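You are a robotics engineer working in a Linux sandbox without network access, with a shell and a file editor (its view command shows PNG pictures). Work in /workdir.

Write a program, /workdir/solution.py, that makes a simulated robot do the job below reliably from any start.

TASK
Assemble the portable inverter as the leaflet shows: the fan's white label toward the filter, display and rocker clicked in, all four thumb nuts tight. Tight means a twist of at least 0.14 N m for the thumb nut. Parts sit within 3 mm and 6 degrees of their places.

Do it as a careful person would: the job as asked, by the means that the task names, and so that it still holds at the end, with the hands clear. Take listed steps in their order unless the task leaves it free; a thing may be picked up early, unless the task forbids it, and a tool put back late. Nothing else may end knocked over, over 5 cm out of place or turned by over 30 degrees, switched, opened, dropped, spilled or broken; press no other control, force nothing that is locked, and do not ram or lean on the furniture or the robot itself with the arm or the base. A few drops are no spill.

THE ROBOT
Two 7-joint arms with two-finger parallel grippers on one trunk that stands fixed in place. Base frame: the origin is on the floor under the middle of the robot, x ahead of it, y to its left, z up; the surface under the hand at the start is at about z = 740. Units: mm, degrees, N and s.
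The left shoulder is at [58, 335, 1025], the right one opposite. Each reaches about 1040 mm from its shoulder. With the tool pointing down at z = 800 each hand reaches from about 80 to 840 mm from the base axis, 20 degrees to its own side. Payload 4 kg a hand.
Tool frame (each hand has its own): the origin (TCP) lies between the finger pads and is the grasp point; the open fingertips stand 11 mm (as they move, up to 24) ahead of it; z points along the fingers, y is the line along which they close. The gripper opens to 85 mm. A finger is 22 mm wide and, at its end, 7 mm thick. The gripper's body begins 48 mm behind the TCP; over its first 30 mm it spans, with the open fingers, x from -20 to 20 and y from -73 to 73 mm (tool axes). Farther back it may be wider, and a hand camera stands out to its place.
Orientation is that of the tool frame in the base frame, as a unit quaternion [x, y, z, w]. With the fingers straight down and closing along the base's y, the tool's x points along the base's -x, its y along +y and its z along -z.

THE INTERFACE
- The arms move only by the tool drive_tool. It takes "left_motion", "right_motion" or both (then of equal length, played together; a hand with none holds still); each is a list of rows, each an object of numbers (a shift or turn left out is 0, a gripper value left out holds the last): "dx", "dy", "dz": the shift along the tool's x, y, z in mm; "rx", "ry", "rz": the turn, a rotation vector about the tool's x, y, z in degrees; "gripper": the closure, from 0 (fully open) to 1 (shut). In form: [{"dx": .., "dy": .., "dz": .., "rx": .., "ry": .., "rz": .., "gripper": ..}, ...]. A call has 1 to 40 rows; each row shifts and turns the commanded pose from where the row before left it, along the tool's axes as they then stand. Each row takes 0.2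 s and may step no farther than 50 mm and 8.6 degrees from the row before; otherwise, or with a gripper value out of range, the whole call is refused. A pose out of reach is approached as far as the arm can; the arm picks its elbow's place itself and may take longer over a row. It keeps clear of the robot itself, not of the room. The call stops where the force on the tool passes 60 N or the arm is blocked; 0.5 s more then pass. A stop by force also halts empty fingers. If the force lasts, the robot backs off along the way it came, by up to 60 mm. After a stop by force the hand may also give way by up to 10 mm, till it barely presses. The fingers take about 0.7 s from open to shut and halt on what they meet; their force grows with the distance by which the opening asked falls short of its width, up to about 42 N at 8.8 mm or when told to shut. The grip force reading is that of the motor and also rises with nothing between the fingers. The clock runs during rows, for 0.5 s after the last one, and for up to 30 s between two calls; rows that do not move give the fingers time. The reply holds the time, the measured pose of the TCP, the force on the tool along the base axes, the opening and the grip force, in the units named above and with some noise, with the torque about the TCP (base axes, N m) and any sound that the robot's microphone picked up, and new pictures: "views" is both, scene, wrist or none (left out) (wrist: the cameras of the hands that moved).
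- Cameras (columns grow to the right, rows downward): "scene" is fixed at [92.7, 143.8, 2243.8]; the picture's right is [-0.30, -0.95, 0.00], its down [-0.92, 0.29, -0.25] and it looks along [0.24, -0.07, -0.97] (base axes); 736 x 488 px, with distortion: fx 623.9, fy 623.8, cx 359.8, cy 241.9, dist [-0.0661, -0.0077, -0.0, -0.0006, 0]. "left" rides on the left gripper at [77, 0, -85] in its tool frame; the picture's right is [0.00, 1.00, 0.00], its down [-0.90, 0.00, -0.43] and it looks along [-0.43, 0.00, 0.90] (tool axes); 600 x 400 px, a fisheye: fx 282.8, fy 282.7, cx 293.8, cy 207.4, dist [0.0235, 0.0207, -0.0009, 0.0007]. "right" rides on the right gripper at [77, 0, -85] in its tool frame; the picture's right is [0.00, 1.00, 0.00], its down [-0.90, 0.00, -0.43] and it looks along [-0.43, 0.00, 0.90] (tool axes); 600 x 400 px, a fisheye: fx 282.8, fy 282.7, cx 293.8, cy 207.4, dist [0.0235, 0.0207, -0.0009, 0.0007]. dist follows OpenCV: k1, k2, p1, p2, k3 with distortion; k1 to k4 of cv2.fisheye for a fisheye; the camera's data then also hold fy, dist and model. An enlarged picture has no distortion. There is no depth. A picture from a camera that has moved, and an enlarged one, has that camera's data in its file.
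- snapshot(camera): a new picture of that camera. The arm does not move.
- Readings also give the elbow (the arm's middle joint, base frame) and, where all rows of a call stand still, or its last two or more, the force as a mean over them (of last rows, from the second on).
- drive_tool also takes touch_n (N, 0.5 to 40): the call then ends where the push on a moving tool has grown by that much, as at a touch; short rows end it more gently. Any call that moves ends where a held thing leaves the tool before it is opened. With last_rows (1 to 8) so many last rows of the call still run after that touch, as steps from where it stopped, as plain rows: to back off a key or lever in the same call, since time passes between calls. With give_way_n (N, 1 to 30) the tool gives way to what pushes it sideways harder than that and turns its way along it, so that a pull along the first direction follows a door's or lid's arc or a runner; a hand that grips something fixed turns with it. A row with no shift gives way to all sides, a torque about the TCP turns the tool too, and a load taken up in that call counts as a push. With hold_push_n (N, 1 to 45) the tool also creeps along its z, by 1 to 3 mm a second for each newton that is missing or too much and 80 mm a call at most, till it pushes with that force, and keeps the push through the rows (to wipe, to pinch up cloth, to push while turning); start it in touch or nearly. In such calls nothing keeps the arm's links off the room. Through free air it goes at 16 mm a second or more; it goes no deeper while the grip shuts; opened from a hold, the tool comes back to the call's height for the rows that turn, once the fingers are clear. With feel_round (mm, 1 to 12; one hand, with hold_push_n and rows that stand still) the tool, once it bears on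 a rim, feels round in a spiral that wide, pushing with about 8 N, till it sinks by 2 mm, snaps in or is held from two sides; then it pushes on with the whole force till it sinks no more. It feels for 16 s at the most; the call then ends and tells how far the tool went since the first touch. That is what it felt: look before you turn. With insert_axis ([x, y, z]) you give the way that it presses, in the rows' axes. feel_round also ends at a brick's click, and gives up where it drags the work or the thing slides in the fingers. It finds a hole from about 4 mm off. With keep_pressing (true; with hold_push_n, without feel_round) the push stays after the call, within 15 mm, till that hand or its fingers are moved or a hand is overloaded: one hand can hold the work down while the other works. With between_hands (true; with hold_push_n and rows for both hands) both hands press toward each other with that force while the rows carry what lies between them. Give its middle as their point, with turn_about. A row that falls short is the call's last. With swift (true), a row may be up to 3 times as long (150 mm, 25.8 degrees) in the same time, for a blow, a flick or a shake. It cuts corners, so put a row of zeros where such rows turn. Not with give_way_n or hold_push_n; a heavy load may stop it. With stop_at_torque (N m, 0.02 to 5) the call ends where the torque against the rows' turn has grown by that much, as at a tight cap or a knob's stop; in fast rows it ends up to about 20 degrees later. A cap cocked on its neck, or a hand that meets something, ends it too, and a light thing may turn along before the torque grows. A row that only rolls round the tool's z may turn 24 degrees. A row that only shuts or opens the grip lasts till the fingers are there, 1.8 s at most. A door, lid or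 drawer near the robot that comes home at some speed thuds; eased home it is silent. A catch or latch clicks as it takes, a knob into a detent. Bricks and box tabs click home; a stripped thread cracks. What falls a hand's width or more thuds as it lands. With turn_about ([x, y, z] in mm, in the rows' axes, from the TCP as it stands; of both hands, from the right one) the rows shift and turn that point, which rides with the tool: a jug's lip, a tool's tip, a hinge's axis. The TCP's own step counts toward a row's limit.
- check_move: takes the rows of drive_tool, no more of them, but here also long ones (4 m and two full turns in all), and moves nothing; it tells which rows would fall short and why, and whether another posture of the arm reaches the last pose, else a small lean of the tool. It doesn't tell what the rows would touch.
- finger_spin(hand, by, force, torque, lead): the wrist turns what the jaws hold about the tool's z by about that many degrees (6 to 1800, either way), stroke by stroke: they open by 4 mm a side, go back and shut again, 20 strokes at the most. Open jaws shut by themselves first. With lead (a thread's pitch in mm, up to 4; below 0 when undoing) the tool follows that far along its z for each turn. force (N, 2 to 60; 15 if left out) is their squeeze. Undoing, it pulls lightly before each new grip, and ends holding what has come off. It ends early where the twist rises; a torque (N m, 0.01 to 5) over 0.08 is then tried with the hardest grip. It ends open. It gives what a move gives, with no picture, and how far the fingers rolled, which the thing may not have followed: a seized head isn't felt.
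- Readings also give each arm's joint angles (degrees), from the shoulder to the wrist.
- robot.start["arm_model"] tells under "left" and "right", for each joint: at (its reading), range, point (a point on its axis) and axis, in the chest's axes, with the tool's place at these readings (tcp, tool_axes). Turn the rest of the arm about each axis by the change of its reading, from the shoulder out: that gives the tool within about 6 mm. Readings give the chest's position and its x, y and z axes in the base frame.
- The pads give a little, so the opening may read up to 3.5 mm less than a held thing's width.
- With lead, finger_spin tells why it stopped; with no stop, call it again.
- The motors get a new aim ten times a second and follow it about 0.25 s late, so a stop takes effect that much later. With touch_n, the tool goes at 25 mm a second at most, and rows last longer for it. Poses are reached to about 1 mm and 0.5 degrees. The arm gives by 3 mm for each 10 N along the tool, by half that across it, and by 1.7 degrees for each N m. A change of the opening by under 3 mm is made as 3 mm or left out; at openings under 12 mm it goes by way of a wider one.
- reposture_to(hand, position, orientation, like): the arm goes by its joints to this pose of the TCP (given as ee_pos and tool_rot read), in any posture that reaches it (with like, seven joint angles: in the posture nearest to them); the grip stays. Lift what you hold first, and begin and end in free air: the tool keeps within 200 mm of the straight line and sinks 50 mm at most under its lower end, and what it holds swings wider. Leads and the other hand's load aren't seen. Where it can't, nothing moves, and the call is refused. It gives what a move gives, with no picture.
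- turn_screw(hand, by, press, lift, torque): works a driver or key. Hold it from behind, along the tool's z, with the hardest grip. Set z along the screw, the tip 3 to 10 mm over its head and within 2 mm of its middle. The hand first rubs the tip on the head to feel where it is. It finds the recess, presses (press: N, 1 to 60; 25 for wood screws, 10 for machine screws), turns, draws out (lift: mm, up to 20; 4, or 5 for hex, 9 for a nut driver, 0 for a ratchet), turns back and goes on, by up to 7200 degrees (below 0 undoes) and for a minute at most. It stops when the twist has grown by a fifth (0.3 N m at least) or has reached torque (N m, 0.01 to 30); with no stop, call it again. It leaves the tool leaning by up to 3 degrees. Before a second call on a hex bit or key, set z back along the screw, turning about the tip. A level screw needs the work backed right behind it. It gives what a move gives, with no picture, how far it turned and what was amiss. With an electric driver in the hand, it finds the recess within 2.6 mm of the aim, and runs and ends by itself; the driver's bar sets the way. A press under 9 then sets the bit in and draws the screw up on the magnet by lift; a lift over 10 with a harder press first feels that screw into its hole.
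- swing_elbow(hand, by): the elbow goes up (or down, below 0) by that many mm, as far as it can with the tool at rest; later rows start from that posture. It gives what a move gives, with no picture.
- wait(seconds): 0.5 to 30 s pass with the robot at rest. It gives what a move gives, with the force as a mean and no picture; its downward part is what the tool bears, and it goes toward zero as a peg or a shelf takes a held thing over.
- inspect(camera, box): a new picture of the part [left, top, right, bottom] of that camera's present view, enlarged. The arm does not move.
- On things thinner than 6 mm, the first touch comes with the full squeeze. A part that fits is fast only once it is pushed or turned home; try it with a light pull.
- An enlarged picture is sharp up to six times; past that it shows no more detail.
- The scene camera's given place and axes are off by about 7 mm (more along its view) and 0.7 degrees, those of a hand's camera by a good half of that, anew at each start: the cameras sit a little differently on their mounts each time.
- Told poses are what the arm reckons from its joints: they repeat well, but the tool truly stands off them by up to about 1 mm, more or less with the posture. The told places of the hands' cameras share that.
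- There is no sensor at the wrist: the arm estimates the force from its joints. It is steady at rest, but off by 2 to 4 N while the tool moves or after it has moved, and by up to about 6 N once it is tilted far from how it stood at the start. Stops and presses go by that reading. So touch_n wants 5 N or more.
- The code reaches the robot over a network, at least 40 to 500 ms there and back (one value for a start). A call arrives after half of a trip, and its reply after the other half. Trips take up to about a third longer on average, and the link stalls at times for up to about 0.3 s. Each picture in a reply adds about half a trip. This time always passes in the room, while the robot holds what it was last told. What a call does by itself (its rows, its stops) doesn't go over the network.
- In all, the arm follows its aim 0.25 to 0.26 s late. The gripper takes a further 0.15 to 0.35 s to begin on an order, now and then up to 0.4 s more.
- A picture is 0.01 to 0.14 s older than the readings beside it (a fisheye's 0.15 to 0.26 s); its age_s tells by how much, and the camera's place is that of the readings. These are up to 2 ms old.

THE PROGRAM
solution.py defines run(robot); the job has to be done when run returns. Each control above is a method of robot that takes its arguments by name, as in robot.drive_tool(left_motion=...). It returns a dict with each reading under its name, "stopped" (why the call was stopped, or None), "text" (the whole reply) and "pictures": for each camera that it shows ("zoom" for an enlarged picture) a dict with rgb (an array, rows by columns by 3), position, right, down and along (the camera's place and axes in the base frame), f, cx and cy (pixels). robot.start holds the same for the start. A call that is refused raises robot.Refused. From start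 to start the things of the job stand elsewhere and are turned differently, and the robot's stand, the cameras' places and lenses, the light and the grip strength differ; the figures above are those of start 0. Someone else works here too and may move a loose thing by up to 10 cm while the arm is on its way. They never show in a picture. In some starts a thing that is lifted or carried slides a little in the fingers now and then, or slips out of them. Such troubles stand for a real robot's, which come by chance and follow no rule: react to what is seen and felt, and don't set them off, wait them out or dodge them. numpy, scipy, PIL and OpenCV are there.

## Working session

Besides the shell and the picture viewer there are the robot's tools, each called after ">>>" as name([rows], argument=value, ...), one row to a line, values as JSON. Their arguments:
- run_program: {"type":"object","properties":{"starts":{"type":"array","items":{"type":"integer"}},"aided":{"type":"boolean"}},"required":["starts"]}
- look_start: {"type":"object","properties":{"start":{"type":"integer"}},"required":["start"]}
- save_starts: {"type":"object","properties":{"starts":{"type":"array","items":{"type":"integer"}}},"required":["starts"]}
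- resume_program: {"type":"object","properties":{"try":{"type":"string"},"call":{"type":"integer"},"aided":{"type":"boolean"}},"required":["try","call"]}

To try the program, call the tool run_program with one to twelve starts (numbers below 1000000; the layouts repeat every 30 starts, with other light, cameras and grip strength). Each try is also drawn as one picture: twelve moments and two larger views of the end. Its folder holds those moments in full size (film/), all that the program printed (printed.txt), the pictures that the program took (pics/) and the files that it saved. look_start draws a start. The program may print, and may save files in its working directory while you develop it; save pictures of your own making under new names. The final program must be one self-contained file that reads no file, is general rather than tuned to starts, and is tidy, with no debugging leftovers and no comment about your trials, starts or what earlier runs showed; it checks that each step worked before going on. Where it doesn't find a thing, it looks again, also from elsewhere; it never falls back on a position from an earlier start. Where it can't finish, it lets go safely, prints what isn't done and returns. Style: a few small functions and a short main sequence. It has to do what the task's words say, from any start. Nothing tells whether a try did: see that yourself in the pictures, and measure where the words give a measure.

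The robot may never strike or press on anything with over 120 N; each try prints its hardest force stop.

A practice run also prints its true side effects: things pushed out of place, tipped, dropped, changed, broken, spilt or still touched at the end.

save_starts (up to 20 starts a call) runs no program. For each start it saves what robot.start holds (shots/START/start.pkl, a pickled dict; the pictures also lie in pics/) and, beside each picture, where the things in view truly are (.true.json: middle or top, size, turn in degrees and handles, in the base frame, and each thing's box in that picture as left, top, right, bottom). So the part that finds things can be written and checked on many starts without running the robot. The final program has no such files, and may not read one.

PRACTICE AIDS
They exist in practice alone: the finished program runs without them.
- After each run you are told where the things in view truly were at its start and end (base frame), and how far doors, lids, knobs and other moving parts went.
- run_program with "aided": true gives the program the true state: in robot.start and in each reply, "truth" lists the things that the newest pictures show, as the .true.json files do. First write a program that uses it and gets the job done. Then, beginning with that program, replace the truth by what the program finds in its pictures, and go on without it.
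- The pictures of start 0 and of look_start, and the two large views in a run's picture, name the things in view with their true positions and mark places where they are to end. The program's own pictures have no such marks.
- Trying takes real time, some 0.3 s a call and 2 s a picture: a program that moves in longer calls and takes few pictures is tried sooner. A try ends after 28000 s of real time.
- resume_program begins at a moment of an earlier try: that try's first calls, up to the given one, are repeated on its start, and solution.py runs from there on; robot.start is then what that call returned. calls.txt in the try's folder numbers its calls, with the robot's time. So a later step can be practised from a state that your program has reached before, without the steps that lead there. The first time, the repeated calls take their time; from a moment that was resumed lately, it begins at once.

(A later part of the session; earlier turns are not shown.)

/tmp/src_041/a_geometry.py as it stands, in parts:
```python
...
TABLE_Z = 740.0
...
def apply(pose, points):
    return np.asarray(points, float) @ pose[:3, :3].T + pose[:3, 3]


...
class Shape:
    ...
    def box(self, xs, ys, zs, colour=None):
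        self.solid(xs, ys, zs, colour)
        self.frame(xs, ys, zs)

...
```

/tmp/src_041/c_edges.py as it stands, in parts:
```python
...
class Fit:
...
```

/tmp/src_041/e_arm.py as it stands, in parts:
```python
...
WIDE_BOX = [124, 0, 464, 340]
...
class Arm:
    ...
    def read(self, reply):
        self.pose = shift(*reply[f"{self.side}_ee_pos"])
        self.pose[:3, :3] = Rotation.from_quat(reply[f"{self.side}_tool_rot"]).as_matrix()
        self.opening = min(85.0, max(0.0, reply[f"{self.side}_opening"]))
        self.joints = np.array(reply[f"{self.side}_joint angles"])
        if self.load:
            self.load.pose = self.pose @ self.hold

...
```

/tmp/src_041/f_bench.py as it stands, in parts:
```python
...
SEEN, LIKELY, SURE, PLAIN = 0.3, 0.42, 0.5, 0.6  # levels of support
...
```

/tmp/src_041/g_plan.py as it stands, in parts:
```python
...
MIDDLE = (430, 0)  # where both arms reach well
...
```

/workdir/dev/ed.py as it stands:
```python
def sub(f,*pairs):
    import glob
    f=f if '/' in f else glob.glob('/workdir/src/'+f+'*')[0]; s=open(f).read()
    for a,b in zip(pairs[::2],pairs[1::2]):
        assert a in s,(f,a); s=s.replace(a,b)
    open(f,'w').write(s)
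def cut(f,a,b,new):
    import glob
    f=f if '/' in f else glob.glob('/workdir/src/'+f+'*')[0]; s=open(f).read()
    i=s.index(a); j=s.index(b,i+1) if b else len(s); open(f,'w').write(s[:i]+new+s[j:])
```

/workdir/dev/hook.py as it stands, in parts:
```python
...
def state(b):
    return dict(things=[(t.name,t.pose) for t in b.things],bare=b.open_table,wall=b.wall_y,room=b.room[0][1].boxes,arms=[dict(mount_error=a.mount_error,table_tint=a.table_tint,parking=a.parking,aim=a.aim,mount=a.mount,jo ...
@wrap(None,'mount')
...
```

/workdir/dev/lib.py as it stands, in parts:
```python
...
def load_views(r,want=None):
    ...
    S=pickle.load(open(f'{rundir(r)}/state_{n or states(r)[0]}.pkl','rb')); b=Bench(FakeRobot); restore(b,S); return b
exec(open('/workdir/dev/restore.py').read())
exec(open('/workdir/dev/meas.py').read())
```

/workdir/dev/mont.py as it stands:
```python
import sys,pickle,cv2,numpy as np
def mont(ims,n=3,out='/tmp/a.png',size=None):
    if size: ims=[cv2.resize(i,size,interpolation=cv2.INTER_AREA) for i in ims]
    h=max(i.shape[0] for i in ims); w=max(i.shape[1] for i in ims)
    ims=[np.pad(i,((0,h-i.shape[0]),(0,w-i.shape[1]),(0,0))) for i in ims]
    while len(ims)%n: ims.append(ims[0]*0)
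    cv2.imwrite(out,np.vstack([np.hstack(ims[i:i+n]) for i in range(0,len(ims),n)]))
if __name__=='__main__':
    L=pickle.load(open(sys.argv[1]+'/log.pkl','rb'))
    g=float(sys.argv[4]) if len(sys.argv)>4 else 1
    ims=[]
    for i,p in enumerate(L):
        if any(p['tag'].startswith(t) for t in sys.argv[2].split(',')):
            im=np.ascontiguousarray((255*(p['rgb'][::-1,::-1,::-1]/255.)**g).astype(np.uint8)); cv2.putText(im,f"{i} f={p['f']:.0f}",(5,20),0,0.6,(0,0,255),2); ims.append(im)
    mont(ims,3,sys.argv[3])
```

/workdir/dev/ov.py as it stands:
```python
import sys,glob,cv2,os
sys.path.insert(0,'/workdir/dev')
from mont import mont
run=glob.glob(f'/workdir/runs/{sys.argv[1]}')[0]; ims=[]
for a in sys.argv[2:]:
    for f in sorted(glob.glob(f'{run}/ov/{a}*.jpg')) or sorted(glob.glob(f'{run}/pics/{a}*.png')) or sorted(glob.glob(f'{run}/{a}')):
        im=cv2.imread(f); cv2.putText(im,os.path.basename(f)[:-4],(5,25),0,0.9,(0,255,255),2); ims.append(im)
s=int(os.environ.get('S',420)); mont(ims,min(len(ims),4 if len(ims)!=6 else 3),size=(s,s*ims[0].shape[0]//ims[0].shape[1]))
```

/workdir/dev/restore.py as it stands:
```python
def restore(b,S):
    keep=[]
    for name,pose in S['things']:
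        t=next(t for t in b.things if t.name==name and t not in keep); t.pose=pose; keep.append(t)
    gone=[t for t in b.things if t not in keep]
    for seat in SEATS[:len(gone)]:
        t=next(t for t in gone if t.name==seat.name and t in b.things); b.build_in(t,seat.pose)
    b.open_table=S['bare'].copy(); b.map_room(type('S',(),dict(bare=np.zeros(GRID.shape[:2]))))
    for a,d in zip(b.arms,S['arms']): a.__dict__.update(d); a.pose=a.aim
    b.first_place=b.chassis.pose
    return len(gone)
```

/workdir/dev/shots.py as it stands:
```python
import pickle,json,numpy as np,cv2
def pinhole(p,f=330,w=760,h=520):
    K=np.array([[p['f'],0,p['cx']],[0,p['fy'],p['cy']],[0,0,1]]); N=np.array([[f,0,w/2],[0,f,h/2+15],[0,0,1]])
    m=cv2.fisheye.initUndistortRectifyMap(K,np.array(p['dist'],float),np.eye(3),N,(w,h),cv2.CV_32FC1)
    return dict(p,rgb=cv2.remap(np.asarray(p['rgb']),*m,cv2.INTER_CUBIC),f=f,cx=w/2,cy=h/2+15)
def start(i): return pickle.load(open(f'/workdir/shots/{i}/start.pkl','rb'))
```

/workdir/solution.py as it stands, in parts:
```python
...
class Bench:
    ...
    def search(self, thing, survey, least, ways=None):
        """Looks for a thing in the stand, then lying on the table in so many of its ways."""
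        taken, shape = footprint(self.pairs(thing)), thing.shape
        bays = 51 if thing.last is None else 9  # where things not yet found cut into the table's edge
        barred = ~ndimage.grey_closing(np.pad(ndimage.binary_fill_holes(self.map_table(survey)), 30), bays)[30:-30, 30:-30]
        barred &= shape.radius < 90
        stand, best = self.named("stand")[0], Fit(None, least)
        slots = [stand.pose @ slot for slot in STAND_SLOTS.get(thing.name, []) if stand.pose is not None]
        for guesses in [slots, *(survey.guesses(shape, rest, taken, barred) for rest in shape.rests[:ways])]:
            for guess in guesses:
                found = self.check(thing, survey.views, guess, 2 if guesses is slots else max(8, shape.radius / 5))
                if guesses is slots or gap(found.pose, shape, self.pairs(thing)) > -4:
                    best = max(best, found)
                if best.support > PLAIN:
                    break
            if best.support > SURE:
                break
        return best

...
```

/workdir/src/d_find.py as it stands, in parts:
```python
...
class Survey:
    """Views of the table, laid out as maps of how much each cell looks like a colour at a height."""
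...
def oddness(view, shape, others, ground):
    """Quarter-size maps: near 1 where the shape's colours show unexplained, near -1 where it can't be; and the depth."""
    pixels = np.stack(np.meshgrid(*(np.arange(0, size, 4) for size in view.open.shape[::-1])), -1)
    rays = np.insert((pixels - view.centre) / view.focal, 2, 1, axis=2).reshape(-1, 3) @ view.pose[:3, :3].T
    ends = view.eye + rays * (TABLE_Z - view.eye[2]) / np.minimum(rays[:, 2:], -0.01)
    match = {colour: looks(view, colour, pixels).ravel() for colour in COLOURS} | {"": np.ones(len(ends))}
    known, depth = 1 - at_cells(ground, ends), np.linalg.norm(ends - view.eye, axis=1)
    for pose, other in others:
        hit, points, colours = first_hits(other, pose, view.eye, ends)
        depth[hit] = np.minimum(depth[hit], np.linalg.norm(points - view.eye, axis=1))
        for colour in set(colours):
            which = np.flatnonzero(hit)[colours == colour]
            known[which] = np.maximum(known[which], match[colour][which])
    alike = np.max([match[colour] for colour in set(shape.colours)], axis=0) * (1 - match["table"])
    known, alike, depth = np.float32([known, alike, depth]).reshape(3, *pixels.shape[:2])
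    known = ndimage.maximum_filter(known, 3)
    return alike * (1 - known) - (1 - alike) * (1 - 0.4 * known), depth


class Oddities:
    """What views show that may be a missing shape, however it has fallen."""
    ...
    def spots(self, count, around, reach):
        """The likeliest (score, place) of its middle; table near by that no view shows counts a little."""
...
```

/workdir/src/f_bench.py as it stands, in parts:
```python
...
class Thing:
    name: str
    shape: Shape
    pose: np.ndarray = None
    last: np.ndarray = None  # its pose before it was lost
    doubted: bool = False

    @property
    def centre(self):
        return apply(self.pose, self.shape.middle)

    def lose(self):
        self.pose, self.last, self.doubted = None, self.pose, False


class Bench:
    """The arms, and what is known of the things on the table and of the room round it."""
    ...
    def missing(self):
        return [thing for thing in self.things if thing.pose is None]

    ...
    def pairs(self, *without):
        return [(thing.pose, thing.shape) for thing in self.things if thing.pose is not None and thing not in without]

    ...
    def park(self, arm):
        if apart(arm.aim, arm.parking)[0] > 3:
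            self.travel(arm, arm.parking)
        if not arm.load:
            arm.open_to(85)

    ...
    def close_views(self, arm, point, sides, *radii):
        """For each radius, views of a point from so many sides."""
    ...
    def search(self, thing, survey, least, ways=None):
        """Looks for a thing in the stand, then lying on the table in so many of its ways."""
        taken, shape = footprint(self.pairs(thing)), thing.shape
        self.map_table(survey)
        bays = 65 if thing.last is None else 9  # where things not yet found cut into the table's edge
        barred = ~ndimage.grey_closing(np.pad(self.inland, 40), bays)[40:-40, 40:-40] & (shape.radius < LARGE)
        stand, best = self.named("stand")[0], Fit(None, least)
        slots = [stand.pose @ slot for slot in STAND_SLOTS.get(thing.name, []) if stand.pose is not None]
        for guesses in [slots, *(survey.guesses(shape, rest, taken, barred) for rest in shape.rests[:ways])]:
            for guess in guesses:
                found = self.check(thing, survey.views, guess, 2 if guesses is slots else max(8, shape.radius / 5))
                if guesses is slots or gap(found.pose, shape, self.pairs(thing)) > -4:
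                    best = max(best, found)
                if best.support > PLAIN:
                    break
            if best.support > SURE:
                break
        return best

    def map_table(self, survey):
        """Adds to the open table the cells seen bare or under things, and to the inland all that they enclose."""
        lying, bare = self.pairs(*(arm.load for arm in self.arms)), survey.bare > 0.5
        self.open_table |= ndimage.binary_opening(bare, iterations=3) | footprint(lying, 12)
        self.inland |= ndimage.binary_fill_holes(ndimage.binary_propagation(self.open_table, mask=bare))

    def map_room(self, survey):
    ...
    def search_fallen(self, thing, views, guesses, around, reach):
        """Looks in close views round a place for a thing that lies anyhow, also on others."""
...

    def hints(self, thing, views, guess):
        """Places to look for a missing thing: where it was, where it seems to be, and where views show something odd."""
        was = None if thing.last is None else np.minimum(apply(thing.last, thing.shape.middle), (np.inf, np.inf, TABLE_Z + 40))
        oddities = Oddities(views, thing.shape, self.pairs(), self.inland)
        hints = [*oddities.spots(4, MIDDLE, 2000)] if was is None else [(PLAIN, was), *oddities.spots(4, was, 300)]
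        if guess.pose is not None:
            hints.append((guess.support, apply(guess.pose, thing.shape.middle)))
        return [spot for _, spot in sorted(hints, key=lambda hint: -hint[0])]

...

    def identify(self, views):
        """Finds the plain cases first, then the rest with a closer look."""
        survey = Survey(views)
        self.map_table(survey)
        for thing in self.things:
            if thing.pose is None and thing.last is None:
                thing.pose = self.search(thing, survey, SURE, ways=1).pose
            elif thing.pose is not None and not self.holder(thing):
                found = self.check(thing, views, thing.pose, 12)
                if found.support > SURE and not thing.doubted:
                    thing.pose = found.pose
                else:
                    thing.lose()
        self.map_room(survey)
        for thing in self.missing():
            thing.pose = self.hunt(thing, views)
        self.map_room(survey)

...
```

View /tmp/a.png

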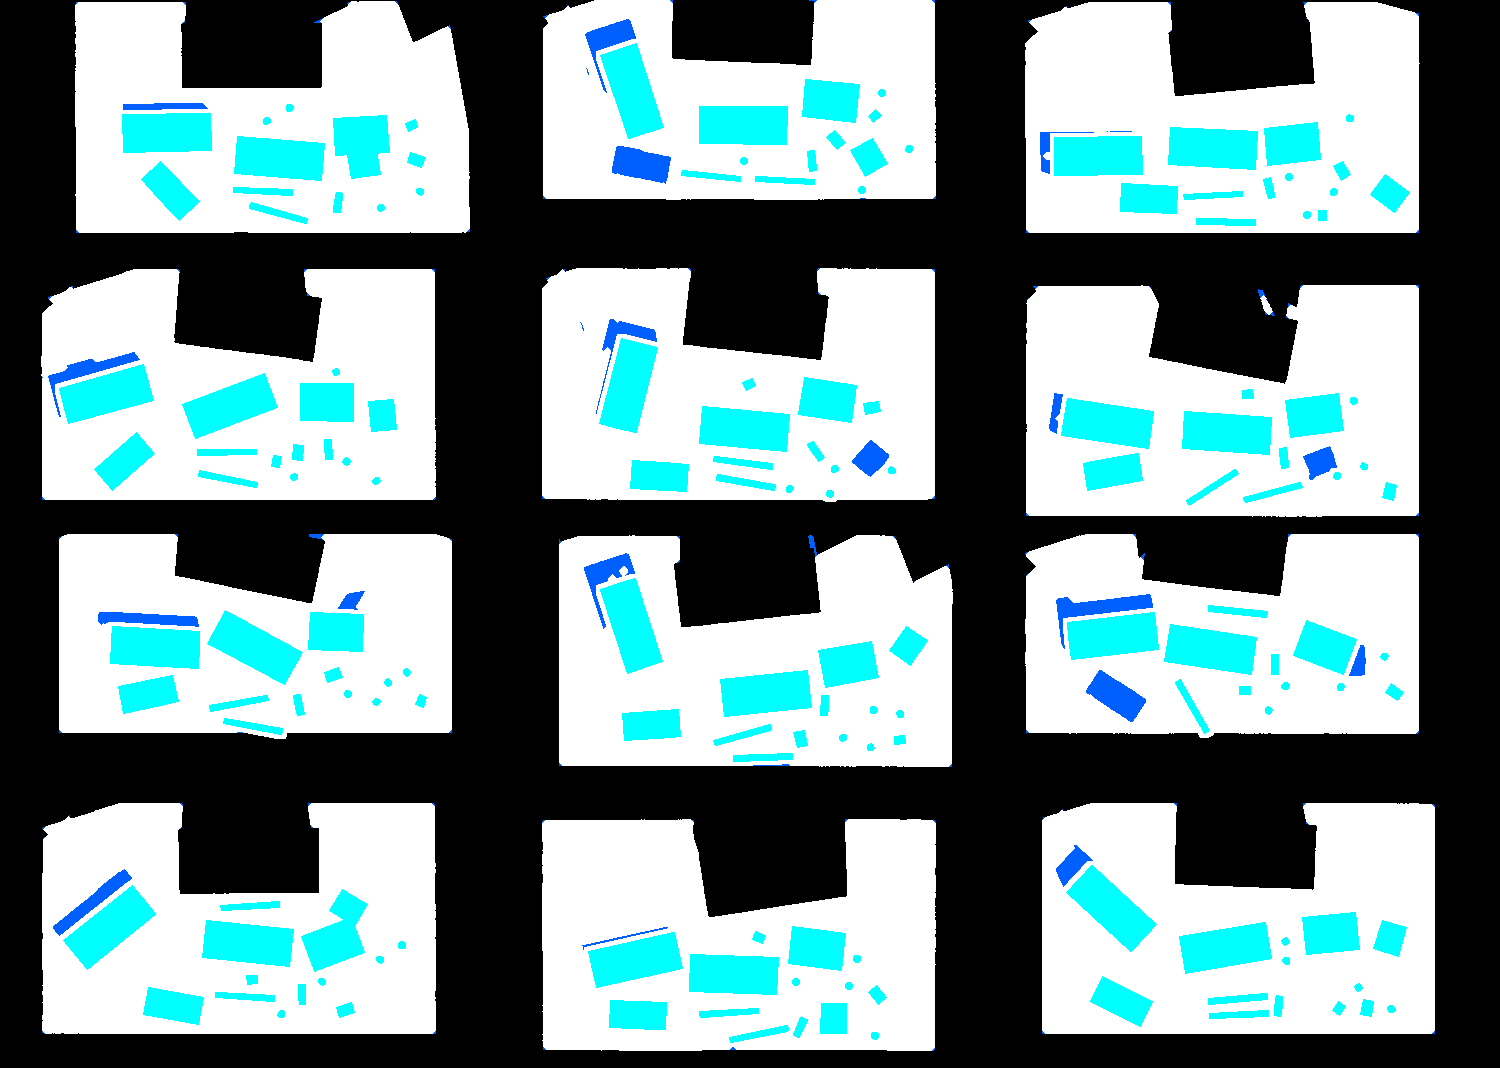

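```bash
cd /workdir && export OMP_NUM_THREADS=1 OPENBLAS_NUM_THREADS=1; cat > /tmp/e.py <<'X'
exec(open('/workdir/dev/ed.py').read())
sub('f','''        self.inland |= ndimage.binary_fill_holes(ndimage.binary_propagation(self.open_table, mask=bare))
''','''        shore = ndimage.binary_propagation(self.open_table, mask=bare)
        shore[np.argmax(shore.mean(1) > 0.3)] = shore.any(0)  # parts may lie over the front edge
        self.inland |= ndimage.binary_fill_holes(shore)
''','bays = 65','bays = 51','np.pad(self.inland, 40), bays)[40:-40, 40:-40]','np.pad(self.inland, 30), bays)[30:-30, 30:-30]')
X
python /tmp/e.py; python dev/t_survey2.py /tmp/a.png 041_start351 041_start355 041_start356; grep -v "^  #\|check" runs/041_start347/log.txt | cut -c1-200 | grep -n "HUNT\|CLOSE\|STEP\|Trouble" | head -70
```

```text
351 L21 6 stan 0.56/0.26 louv 0.00/0.13 MISS 12s
355 L25 6 11s
356 L26 6 boar 0.49/0.20 MISS stan 0.54/0.23 louv 0.29/0.15 MISS 14s
1:CLOSE left [503.63  99.21 785.5 ] 11
4:CLOSE right [503.63  99.21 785.5 ] 30
7:HUNT louvre 41
8:CLOSE right [ 413. -183.  746.] 41
9:HUNTED louvre (array([ 412., -184.,  744.]), array([-0.95,  0.  ,  0.31]))
10:HUNT nut 57
11:CLOSE left [554. 339. 758.] 57
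12:CLOSE left [479. 351. 758.] 73
13:CLOSE left [497. 387. 746.] 89
14:CLOSE left [557. 402. 746.] 105
15:HUNTED nut None
17:HUNT nut 141
18:CLOSE left [542. 345. 758.] 141
19:CLOSE left [488. 360. 746.] 157
20:CLOSE right [ 914. -108.  746.] 173
21:CLOSE left [539. 390. 770.] 187
22:HUNTED nut None
24:== STEP 0 rail call=203 t=625.5 real=804 cpu=251
41:== STEP 1 rail call=250 t=708.9 real=872 cpu=254
54:== STEP 2 fan call=289 t=773.0 real=923 cpu=257
77:== STEP 3 filter call=332 t=845.2 real=983 cpu=262
94:== STEP 4 board call=381 t=915.4 real=1057 cpu=267
107:== STEP 5 outlet call=416 t=963.6 real=1100 cpu=269
111:Trouble: the outlet slipped from the fingers
113:HUNT outlet 455
114:CLOSE right [ 545.91 -112.95  784.9 ] 455
115:HUNTED outlet (array([ 546., -113.,  784.]), array([-0.01,  0.  ,  1.  ]))
116:HUNT nut 471
117:CLOSE left [530. 342. 770.] 471
118:CLOSE left [485. 363. 746.] 487
119:CLOSE right [ 371.22 -155.49  746.5 ] 503
120:CLOSE left [905. 336. 746.] 519
121:HUNTED nut (array([ 371., -155.,  746.]), array([0., 0., 1.]))
123:== STEP 5 outlet call=539 t=1295.0 real=1373 cpu=358
140:== STEP 6 louvre call=581 t=1366.9 real=1434 cpu=362
157:== STEP 7 cover call=638 t=1458.4 real=1512 cpu=366
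174:== STEP 8 display call=685 t=1526.5 real=1575 cpu=370
193:== STEP 9 rocker call=746 t=1634.0 real=1673 cpu=375
210:== STEP 10 nut call=787 t=1698.0 real=1749 cpu=379
229:== STEP 11 nut call=829 t=1779.0 real=1851 cpu=384
248:== STEP 12 nut call=869 t=1844.7 real=1933 cpu=388
261:Trouble: the nut is not where it should be
263:HUNT nut 922
264:CLOSE left [335.13  51.58 746.5 ] 922
265:HUNTED nut (array([335.,  52., 746.]), array([0., 0., 1.]))
267:== STEP 12 nut call=938 t=2009.7 real=2062 cpu=410
286:== STEP 13 nut call=978 t=2070.3 real=2138 cpu=414
```

```bash
cd /workdir && for r in 334 356 351 330 357 336; do echo == $r; grep -v "^  #\|check" runs/041_start$r/log.txt | cut -c1-120 | grep "HUNT\|CLOSE\|Trouble" | tail -n +3 | head -40; done
```

```text
== 334
Trouble: the rail slipped from the fingers
HUNT rail 121
CLOSE left [485.  57. 746.] 121
HUNTED rail (array([508.,  83., 754.]), array([ 0.05, -0.02,  1.  ]))
Trouble: the filter slipped from the fingers
HUNT filter 255
CLOSE right [ 594.5 -202.1  780. ] 255
HUNTED filter (array([ 599., -256.,  749.]), array([ 1.  ,  0.  , -0.01]))
Trouble: the filter is not where it should be
HUNT filter 367
CLOSE left [458.   3. 746.] 367
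HUNTED filter (array([461.,   2., 742.]), array([-1.,  0.,  0.]))
== 356
HUNT board 41
CLOSE right [ 617. -288.  746.] 41
CLOSE left [500. 408. 746.] 57
HUNTED board (array([513., 429., 764.]), array([0., 0., 1.]))
HUNT louvre 73
CLOSE right [ 617.11 -280.48  746.48] 73
HUNTED louvre (array([ 617., -280.,  746.]), array([-0.98, -0.  ,  0.19]))
Trouble: the rail slipped from the fingers
HUNT rail 174
CLOSE left [569. 198. 746.] 174
HUNTED rail (array([580., 176., 753.]), array([-0.04, -0.06,  1.  ]))
Trouble: the outlet slipped from the fingers
HUNT outlet 396
CLOSE right [ 679.61 -149.06  784.9 ] 396
HUNTED outlet (array([ 680., -150.,  785.]), array([0., 0., 1.]))
Trouble: the nut slipped from the fingers
HUNT nut 836
CLOSE right [ 656. -354.  746.] 836
CLOSE right [ 631.81 -375.42  780.  ] 854
HUNTED nut (array([ 657., -353.,  746.]), array([-0., -0.,  1.]))
== 351
HUNT louvre 42
CLOSE right [ 773. -288.  794.] 42
HUNTED louvre (array([ 772., -281.,  769.]), array([-0.74,  0.65,  0.17]))
Trouble: the cover is not where it should be
HUNT cover 395
CLOSE left [710. 243. 746.] 395
HUNTED cover (array([726., 299., 794.]), array([0., 0., 1.]))
== 330
Trouble: the nut is not where it should be
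HUNT nut 634
CLOSE left [377.  42. 746.] 634
HUNTED nut (array([378.,  43., 746.]), array([0., 0., 1.]))
== 357
Trouble: the rail is not where it should be
HUNT rail 119
CLOSE left [692.  39. 746.] 119
HUNTED rail (array([689.,  96., 749.]), array([0., 0., 1.]))
== 336
HUNT louvre 40
CLOSE right [ 422.75 -332.56  744.65] 40
HUNTED louvre (array([ 423., -333.,  744.]), array([-0.95, -0.  ,  0.31]))
```

```bash
cd /workdir && export OMP_NUM_THREADS=1 OPENBLAS_NUM_THREADS=1; cat > /tmp/t8.py <<'X'
exec(open('/workdir/dev/lib.py').read())
V=load_views('041_start347',lambda m:m['n']<=57); print([(n,v.m['box']) for n,v in V.items()]); views=[v for v in V.values() if v.m['box']==WIDE_BOX or v.m['n'] in (44,49,54)]
b=Bench(FakeRobot); restore(b,pickle.load(open('/workdir/runs/041_start347/hunt_57.pkl','rb'))); t=b.missing()[0]; print(t.name)
S=Survey(views); b.map_table(S)
O=Oddities(views,t.shape,b.pairs(),b.inland)
for s,p in O.spots(10,MIDDLE,2000): print(round(s,2),p)
ims=[]
for v in views:
    odd=cv2.resize(np.maximum(O.maps[v][0],0),v.open.shape[::-1])*v.open
    im=v.image[...,::-1]*(1-odd[...,None])+odd[...,None]*np.array([255,0,255]); ims.append(cv2.resize(im.astype('u1')[::-1,::-1],(500,500)))
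cv2.imwrite('/tmp/a.png',np.vstack([np.hstack(ims[i:i+3]) for i in range(0,len(ims)-2,3)]))
X
python /tmp/t8.py
```

```text
[(5, [124, 0, 464, 340]), (8, [124, 0, 464, 340]), (11, [124, 0, 464, 340]), (14, [155, 69, 431, 345]), (17, [155, 69, 431, 345]), (19, [115, 225, 255, 365]), (21, [335, 225, 475, 365]), (24, [124, 0, 464, 340]), (27, [124, 0, 464, 340]), (30, [124, 0, 464, 340]), (33, [155, 70, 431, 346]), (36, [156, 69, 432, 345]), (38, [115, 225, 255, 365]), (40, [335, 225, 475, 365]), (44, [136, 46, 454, 364]), (46, [181, 91, 409, 319]), (49, [136, 45, 454, 363]), (51, [181, 90, 409, 318]), (54, [137, 46, 455, 364]), (56, [181, 90, 411, 320])]
nut
0.6 [554. 339. 758.]
0.49 [485. 357. 746.]
0.41 [545. 381. 746.]
0.39 [395. 426. 746.]
0.32 [ 368. -150.  746.]
0.32 [ 881. -111.  746.]
0.31 [539. 426. 746.]
0.24 [869. 330. 794.]
0.19 [518. 606. 746.]
0.19 [578. 597. 746.]
```

View /tmp/a.png

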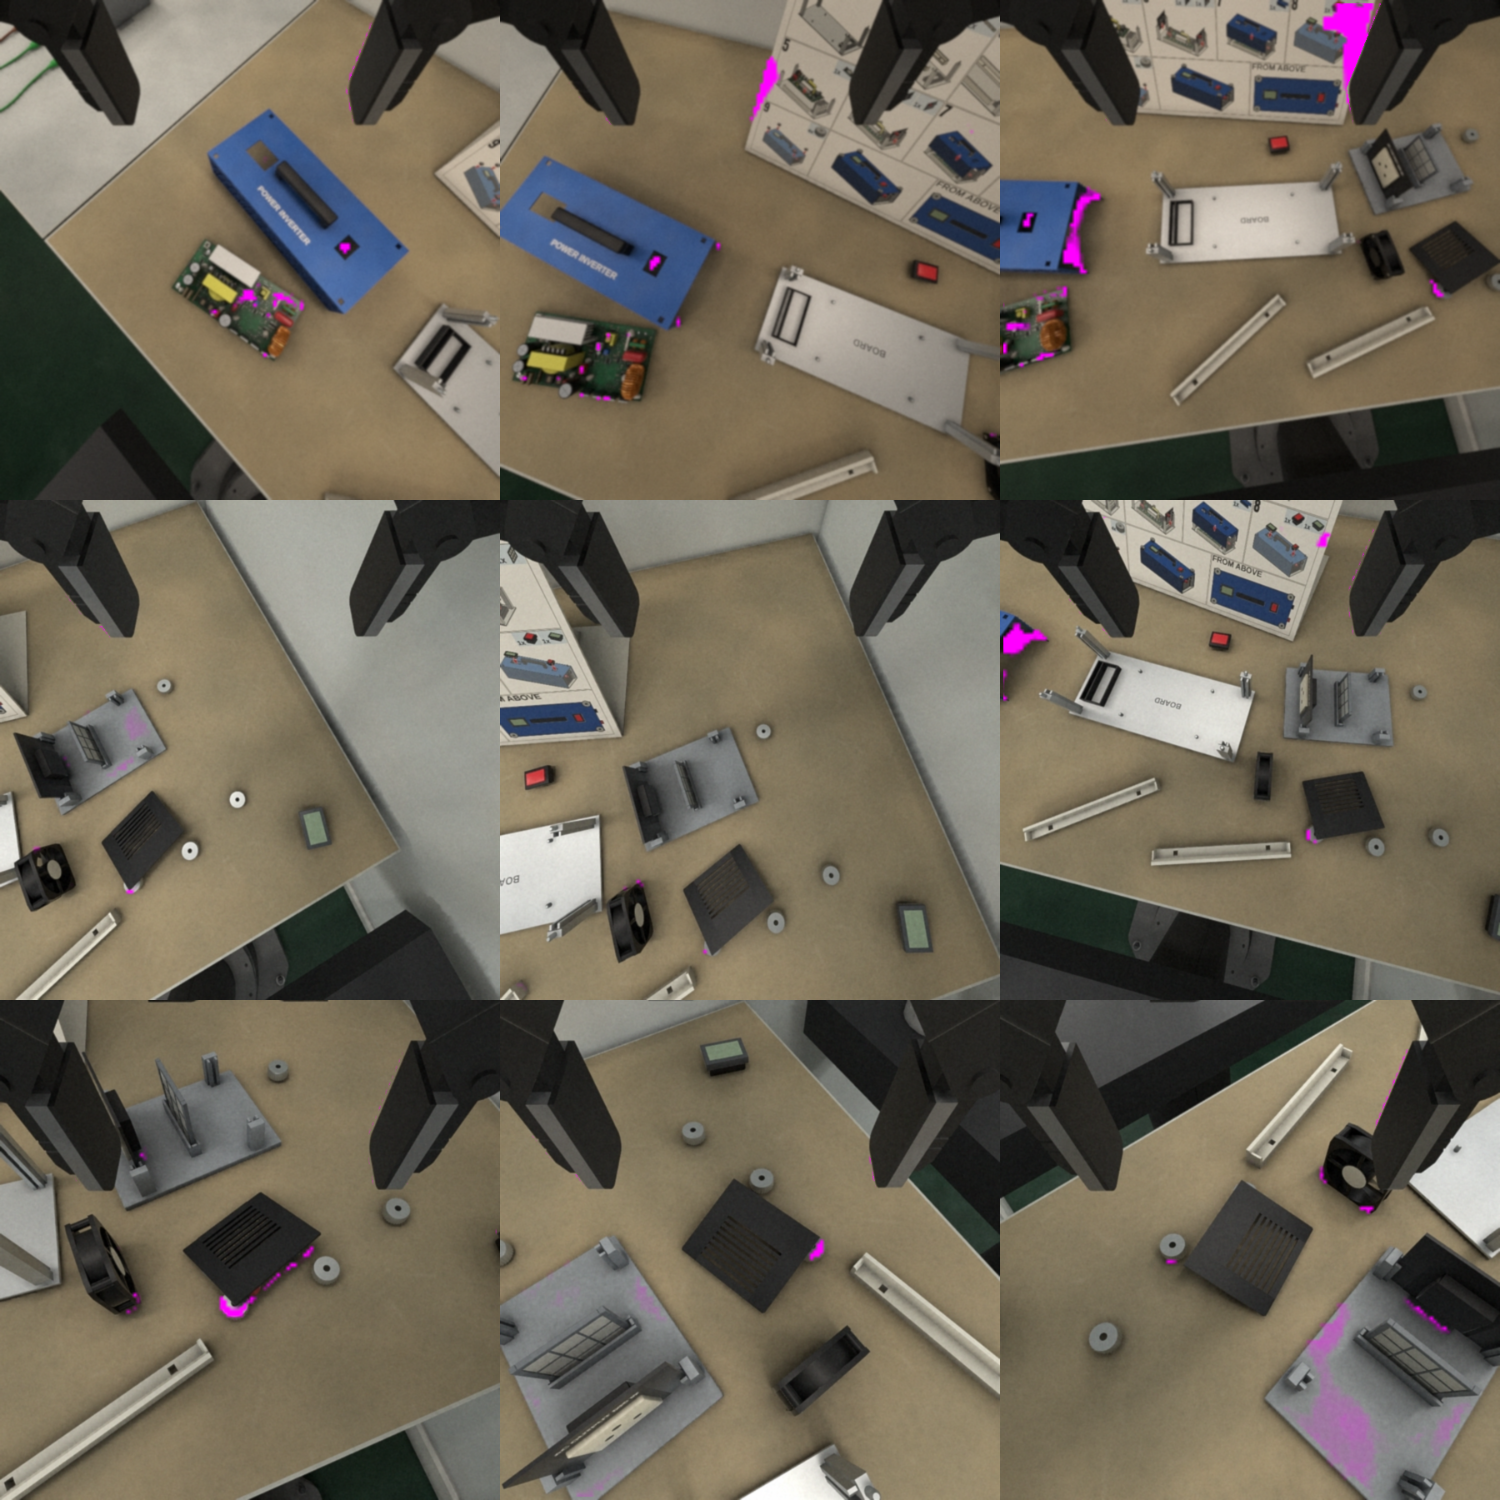

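```bash
cd /workdir && export OMP_NUM_THREADS=1 OPENBLAS_NUM_THREADS=1; cat > /tmp/e.py <<'X'
exec(open('/workdir/dev/ed.py').read())
sub('d','''    alike = np.max([match[colour] for colour in set(shape.colours)], axis=0) * (1 - match["table"])
''','''    main = {colour for box, colour in zip(shape.boxes, shape.colours) if np.median(box[1] - box[0]) > 8}
    alike = np.max([match[colour] for colour in main], axis=0) * (1 - match["table"])
''')
sub('f','''    doubted: bool = False
''','''    doubted: bool = False
    sought_at: tuple = ()  # places looked at since it was lost
''','''self.pose, self.last, self.doubted = None, self.pose, False''','''self.pose, self.last, self.doubted, self.sought_at = None, self.pose, False, ()''')
cut('f','    def hints','    def identify','''    def best_hint(self, thing, views, guess):
        """Where to look next for a missing thing: where it was, where it seems to be, or where views show something odd."""
        was = None if thing.last is None else np.minimum(apply(thing.last, thing.shape.middle), (np.inf, np.inf, TABLE_Z + 40))
        oddities = Oddities(views, thing.shape, self.pairs(), self.inland)
        hints = [*oddities.spots(12, MIDDLE, 2000)] if was is None else [(PLAIN, was), *oddities.spots(12, was, 300)]
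        if guess.pose is not None:
            hints.append((guess.support, apply(guess.pose, thing.shape.middle)))
        worths = [worth * 0.25 ** sum(math.dist(spot, other) < 30 for other in thing.sought_at) for worth, spot in hints]
        return hints[np.argmax(worths)][1] if hints else None

    def hunt(self, thing, views):
        """Looks from three sides wherever there is a hint of a missing thing; returns its pose or None."""
        best, radius = Fit(None, LIKELY), thing.shape.radius
        for _ in range(4):
            guess = self.search(thing, Survey(views), SEEN)
            spot = self.best_hint(thing, views, guess)
            if spot is None:
                break
            arm = self.arms[int(spot[1] > 0)]
            thing.sought_at += spot,
            with contextlib.suppress(Trouble):
                wide, sharp = self.close_views(arm, spot, 3, 190, 1.5 * radius + 40)
                views += wide
                best = max(best, self.search_fallen(thing, sharp, (guess.pose, thing.last, best.pose), spot, radius / 2 + 35))
            self.park(arm)
            if best.support > SURE:
                break
        return best.pose

''')
sub('/workdir/dev/hook.py','bare=b.open_table,','bare=b.open_table,inland=b.inland,')
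sub('/workdir/dev/restore.py',"b.open_table=S['bare'].copy();","b.open_table=S['bare'].copy(); b.inland=S.get('inland',S['bare']).copy();")
X
python /tmp/e.py; python /tmp/t8.py | tail -10; grep -n "filter" runs/041_start334/log.txt | grep -v check | cut -c1-220 | sed -n 1,60p
```

```text
0.32 [ 881. -111.  746.]
0.3 [ 368. -150.  746.]
0.24 [869. 330. 794.]
0.23 [398. 426. 746.]
0.19 [518. 606. 746.]
0.19 [578. 597. 746.]
0.14 [584. 402. 746.]
0.14 [602. 522. 746.]
0.13 [593. 459. 746.]
0.12 [578. 357. 746.]
43:SURVEY 41 wall -528.0 [('chassis', [583, 89, 786]), ('cover', [617, 460, 794]), ('board', [416, 405, 764]), ('stand', [594, -203, 758]), ('filter', [594, -203, 777]), ('outlet', [595, -151, 785]), ('louvre', [553, -36
205:SURVEY 137 wall -528.0 [('chassis', [583, 88, 786]), ('cover', [617, 460, 794]), ('board', [416, 405, 764]), ('stand', [594, -203, 758]), ('filter', [595, -203, 777]), ('outlet', [595, -151, 785]), ('louvre', [554, -
282:== STEP 3 filter call=218 t=431.1 real=489 cpu=86
283:TAKE filter right w=3.8 tilt=0 cost=0.0 lean=0 grip=[  0.     0.    77.18 127.28 127.28  -0.  ]
286:  FIT refit filter v[222] s=0.83 c=1.00 n=[45] d=[-1.06 -0.09  0.    0.    0.    0.2 ]
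289:  FIT refit filter v[226] s=0.74 c=1.00 n=[57] d=[-0.15 -0.1   0.    0.    0.    0.12]
295:Trouble: the filter slipped from the fingers
321:HUNT filter 255
354:HUNTED filter (array([ 599., -256.,  749.]), array([ 1.  ,  0.  , -0.01]))
355:SURVEY 271 wall -528.0 [('chassis', [583, 88, 786]), ('cover', [617, 460, 794]), ('board', [416, 405, 764]), ('stand', [595, -203, 758]), ('filter', [599, -256, 749]), ('outlet', [596, -150, 785]), ('louvre', [554, -
356:== STEP 3 filter call=271 t=545.7 real=594 cpu=105
357:TAKE filter right w=60 tilt=1 cost=9.6 lean=0 grip=[ 17.87  -0.    12.    -0.   -90.    -0.  ]
360:  FIT refit filter v[275] s=0.78 c=1.00 n=[208] d=[-0.8  -0.25 -0.41  0.02  0.45  0.43]
363:  FIT refit filter v[279] s=0.73 c=1.00 n=[214] d=[ 0.77 -0.17  0.01  0.12  0.39 -0.43]
370:  FIT refit filter v[287] s=0.76 c=1.00 n=[204] d=[-0.34 -0.3   0.59 -0.18 -1.27 -0.05]
373:  FIT refit filter v[291] s=0.78 c=0.95 n=[59] d=[ 0.35  5.52 -0.06 -0.    0.   -0.  ]
376:  FIT refit filter v[295] s=0.70 c=0.94 n=[75] d=[ 0.4   0.18 -0.01  0.    0.   -0.  ]
389:  FIT refit filter v[309, 311] s=0.74 c=0.99 n=[50, 183] d=[ 0.11 -4.26  0.48  0.77 -0.   -0.  ]
394:  FIT refit filter v[315, 317] s=0.74 c=0.99 n=[53, 131] d=[-0.48 -0.27 -0.04  0.34 -0.    0.  ]
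402:  FIT refit filter v[325, 327] s=0.54 c=1.00 n=[25, 121] d=[-0.12 -2.36  8.1   0.98  0.    0.  ]
403:  FIT refit filter v[325, 327] s=0.70 c=0.99 n=[30, 59] d=[-2.3   5.57  0.96  8.71  6.19  0.24]
404:HEIGHT filter False [-0.29  8.92 10.65  9.38  5.83  0.7 ] hold [-5.9   6.12  2.11  9.82  6.19  0.3 ]
409:GOT free filter
412:  FIT refit filter v[337] s=0.42 c=0.67 n=[26] d=[ 0.14  7.81 -0.66  6.74  0.03  0.73]
413:  FIT refit filter v[337] s=0.61 c=0.94 n=[32] d=[ 3.94 -3.5  -8.96  3.98 -6.1  -0.94]
418:TAKE filter left w=3.8 tilt=11 cost=0.6 lean=0 grip=[  -0.     -0.     77.18 -127.28  127.28    0.  ]
421:  FIT refit filter v[345] s=0.43 c=0.71 n=[57] d=[ 5.11 -7.13 -2.    2.77 -2.34  1.82]
422:Trouble: the filter is not where it should be
447:HUNT filter 367
460:HUNTED filter (array([461.,   2., 742.]), array([-1.,  0.,  0.]))
461:SURVEY 383 wall -528.0 [('chassis', [583, 88, 786]), ('cover', [617, 460, 794]), ('board', [416, 405, 764]), ('stand', [594, -203, 758]), ('filter', [461, 2, 742]), ('outlet', [595, -151, 785]), ('louvre', [553, -368
462:== STEP 3 filter call=383 t=797.5 real=847 cpu=124
463:TAKE filter right w=60 tilt=0 cost=5.0 lean=0 grip=[-17.87   5.    30.    69.28  69.28  69.28]
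466:  FIT refit filter v[387] s=0.80 c=0.98 n=[212] d=[-0.   -0.49  1.5   0.04  0.   -0.  ]
469:  FIT refit filter v[391] s=0.74 c=1.00 n=[214] d=[-0.   -0.26 -0.1  -0.08 -0.    0.  ]
476:  FIT refit filter v[399] s=0.68 c=1.00 n=[203] d=[ 0.15 -0.18 -0.39  0.12 -0.01 -0.82]
479:  FIT refit filter v[403] s=0.70 c=1.00 n=[45] d=[-0.28  0.96 -1.42 -0.    0.    0.  ]
482:  FIT refit filter v[407] s=0.69 c=1.00 n=[75] d=[ 0.32 -0.1   0.06 -0.    0.    0.  ]
494:  FIT refit filter v[420, 422] s=0.73 c=0.99 n=[50, 179] d=[-0.18 -1.1  -1.11  0.18 -0.   -0.  ]
499:  FIT refit filter v[426, 428] s=0.76 c=1.00 n=[50, 122] d=[ 0.24  0.11 -0.8  -0.7   0.   -0.  ]
504:HEIGHT filter True [ 0.15 -8.86 -0.66 -0.48  0.17  0.23] hold [ 0.06 -1.26 -1.91 -0.52  0.   -0.  ]
509:  FIT refit filter v[437, 439] s=0.79 c=1.00 n=[60, 153] d=[-0.87  2.68  1.51  0.11 -0.18  0.87]
510:ERROR filter 1.05 6.04
520:  FIT refit filter v[449, 451] s=0.81 c=1.00 n=[57, 137] d=[-1.78  1.27  0.73 -0.35 -0.22 -0.66]
521:ERROR filter -0.27 -3.37
```

```bash
cd /workdir && sed -n 376,420p runs/041_start334/log.txt | cut -c1-230; S=420 python dev/ov.py 041_start334 295 309 311_f 315 317_f 325 327_f 337
```

```text
  FIT refit filter v[295] s=0.70 c=0.94 n=[75] d=[ 0.4   0.18 -0.01  0.    0.   -0.  ]
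  #296 t=598.1 drive_ l 1  p=[483.8, 122.9, 1060.3] F=[-1.3, 1.5, -1.5] op=12.8/0.2   
  #297 t=600.2 drive_ l 7 {'touch_n': 8.0} p=[484.2, 104.3, 1043.3] F=[-1.2, -0.4, 1.3] op=12.8/0.1   
  #298 t=601.6 drive_ l 1  p=[484.3, 104.5, 1043.4] F=[-1.2, -0.1, 0.6] op=4.0/35.1   
  #299 t=602.9 drive_ r 1  p=[476.5, 44.6, 1010.5] F=[4.1, 1.8, -0.1] op=68.8/0.0   
  #300 t=604.2 drive_ r 3  p=[469.9, 25.6, 1030.0] F=[3.4, 2.3, 0.4] op=68.8/0.2   
  #301 t=605.5 drive_ r 3  p=[455.8, -15.5, 1072.1] F=[4.0, 0.5, 1.0] op=68.8/0.1   
  #302 t=617.1 repost r   p=[409.0, -207.0, 1077.6] F=[1.7, 1.9, 0.1] op=68.8/0.1 [  -1   -3    0  111  -28   61 -108]  
  #303 t=618.5 drive_ r 1  p=[408.2, -207.2, 1077.7] F=[2.1, 0.7, 0.3] op=84.8/0.0   
  #304 t=627.1 repost l   p=[559.5, 71.5, 989.6] F=[-0.4, -1.4, -0.5] op=4.0/35.9 [ 13  38  -1  68 -25  79  -8]  
  #305 t=634.8 repost l   p=[622.7, -17.1, 957.2] F=[-0.7, -2.6, -0.4] op=4.0/35.4 [ 31  55  -3  35   3  90 127]  
  FIT refit chassis v[307] s=0.84 c=0.97 n=[448] d=[-0.12 -0.4   0.    0.    0.   -0.02]
  FIT side_view chassis v[311] s=0.77 c=0.97 n=[399] d=[-0.95 -1.47  0.    0.    0.   -0.05]
  FIT refit filter v[309, 311] s=0.74 c=0.99 n=[50, 183] d=[ 0.11 -4.26  0.48  0.77 -0.   -0.  ]
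  #312 t=641.6 drive_ l 3  p=[627.0, -15.0, 923.4] F=[-0.2, -2.4, -0.4] op=4.0/36.2   
  #313 t=645.7 drive_ l 17 {'touch_n': 8.0} p=[627.4, -14.9, 840.1] F=[-2.4, -2.7, 0.9] op=4.0/35.9   
  FIT refit chassis v[315] s=0.80 c=1.00 n=[131] d=[-0.18  0.05  0.    0.    0.    0.  ]
  FIT side_view chassis v[317] s=0.76 c=0.99 n=[343] d=[-0.7  -1.4   0.    0.    0.   -0.04]
  FIT refit filter v[315, 317] s=0.74 c=0.99 n=[53, 131] d=[-0.48 -0.27 -0.04  0.34 -0.    0.  ]
  #318 t=650.4 drive_ l 1 {'touch_n': 8.0} p=[627.4, -15.0, 840.2] F=[-2.2, -2.4, 0.8] op=4.0/35.9   
  #319 t=652.6 drive_ l 7 {'touch_n': 10} p=[628.5, -15.9, 837.8] F=[-3.5, -3.0, 8.5] op=4.0/36.1   
  #320 t=653.5 drive_ l 1 {'touch_n': 10} p=[628.6, -16.0, 837.8] F=[-3.7, -3.2, 8.7] op=4.0/35.8   
  #321 t=654.5 drive_ l 1 {'touch_n': 10} p=[628.4, -15.9, 837.7] F=[-2.7, -3.2, 9.5] op=4.0/35.6   
  #322 t=671.5 drive_ l 8 {'hold_push_n': 12, 'insert_axis': [-0.019461888025442426, -2.402720594592449e-18, 0.9998105995209716], 'feel_round': 3} p=[628.2, -16.0, 833.5] F=[0.1, -0.8, 7.2] op=4.5/36.1   the left tool went since t
  #323 t=673.8 drive_ l 8 {'hold_push_n': 22, 'insert_axis': [-0.009390977496279733, 0.006316693303124219, 0.9999359524126424]} p=[627.2, -20.0, 831.7] F=[-5.1, 0.2, 21.2] op=4.5/36.6   
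  FIT side_view chassis v[327] s=0.78 c=0.98 n=[194] d=[-0.71 -1.66  0.    0.    0.    0.18]
  FIT refit filter v[325, 327] s=0.54 c=1.00 n=[25, 121] d=[-0.12 -2.36  8.1   0.98  0.    0.  ]
  FIT refit filter v[325, 327] s=0.70 c=0.99 n=[30, 59] d=[-2.3   5.57  0.96  8.71  6.19  0.24]
HEIGHT filter False [-0.29  8.92 10.65  9.38  5.83  0.7 ] hold [-5.9   6.12  2.11  9.82  6.19  0.3 ]
  FIT steadiness chassis v[329] s=0.76 c=0.99 n=[441] d=[-0.7  -1.27  0.    0.    0.    0.06]
  #330 t=681.7 drive_ l 8  p=[627.4, -14.6, 843.4] F=[0.6, -2.2, -2.5] op=4.0/35.4   
  #331 t=683.2 drive_ l 4  p=[627.0, -19.9, 856.7] F=[-1.4, -1.6, -1.4] op=4.0/35.7   
  FIT steadiness chassis v[333] s=0.75 c=0.97 n=[488] d=[-0.66 -0.99  0.    0.    0.    0.15]
GOT free filter
  #334 t=687.1 drive_ l 5  p=[627.2, -20.2, 960.1] F=[0.7, 0.4, -2.6] op=4.0/35.4   
  #335 t=690.4 repost l   p=[442.9, 27.7, 960.6] F=[-0.3, 0.1, -1.4] op=4.0/36.1 [ 38  28   0  85  -1  66 122]  
  FIT refit filter v[337] s=0.42 c=0.67 n=[26] d=[ 0.14  7.81 -0.66  6.74  0.03  0.73]
  FIT refit filter v[337] s=0.61 c=0.94 n=[32] d=[ 3.94 -3.5  -8.96  3.98 -6.1  -0.94]
  #338 t=694.5 drive_ l 8  p=[449.9, 28.0, 853.6] F=[-1.2, 0.0, -0.1] op=4.0/35.8   
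  #339 t=697.0 drive_ l 9 {'touch_n': 8.0} p=[449.8, 27.1, 828.8] F=[-0.3, -0.4, -1.5] op=4.0/35.9   
  #340 t=698.3 drive_ l 1  p=[449.7, 27.4, 828.9] F=[-1.3, -1.4, -1.2] op=12.8/0.0   
  #341 t=699.6 drive_ l 3  p=[453.1, 26.1, 856.9] F=[-1.6, -2.2, -1.0] op=12.8/0.0   
TAKE filter left w=3.8 tilt=11 cost=0.6 lean=0 grip=[  -0.     -0.     77.18 -127.28  127.28    0.  ]
  #342 t=702.6 drive_ l 2  p=[452.6, 25.5, 906.9] F=[0.5, -0.1, -2.1] op=12.8/0.1   
  #343 t=704.2 repost l   p=[433.6, 18.8, 907.3] F=[-0.1, -1.3, -1.6] op=12.8/0.0 [ 46  33   0  90  12  60 106]  
```

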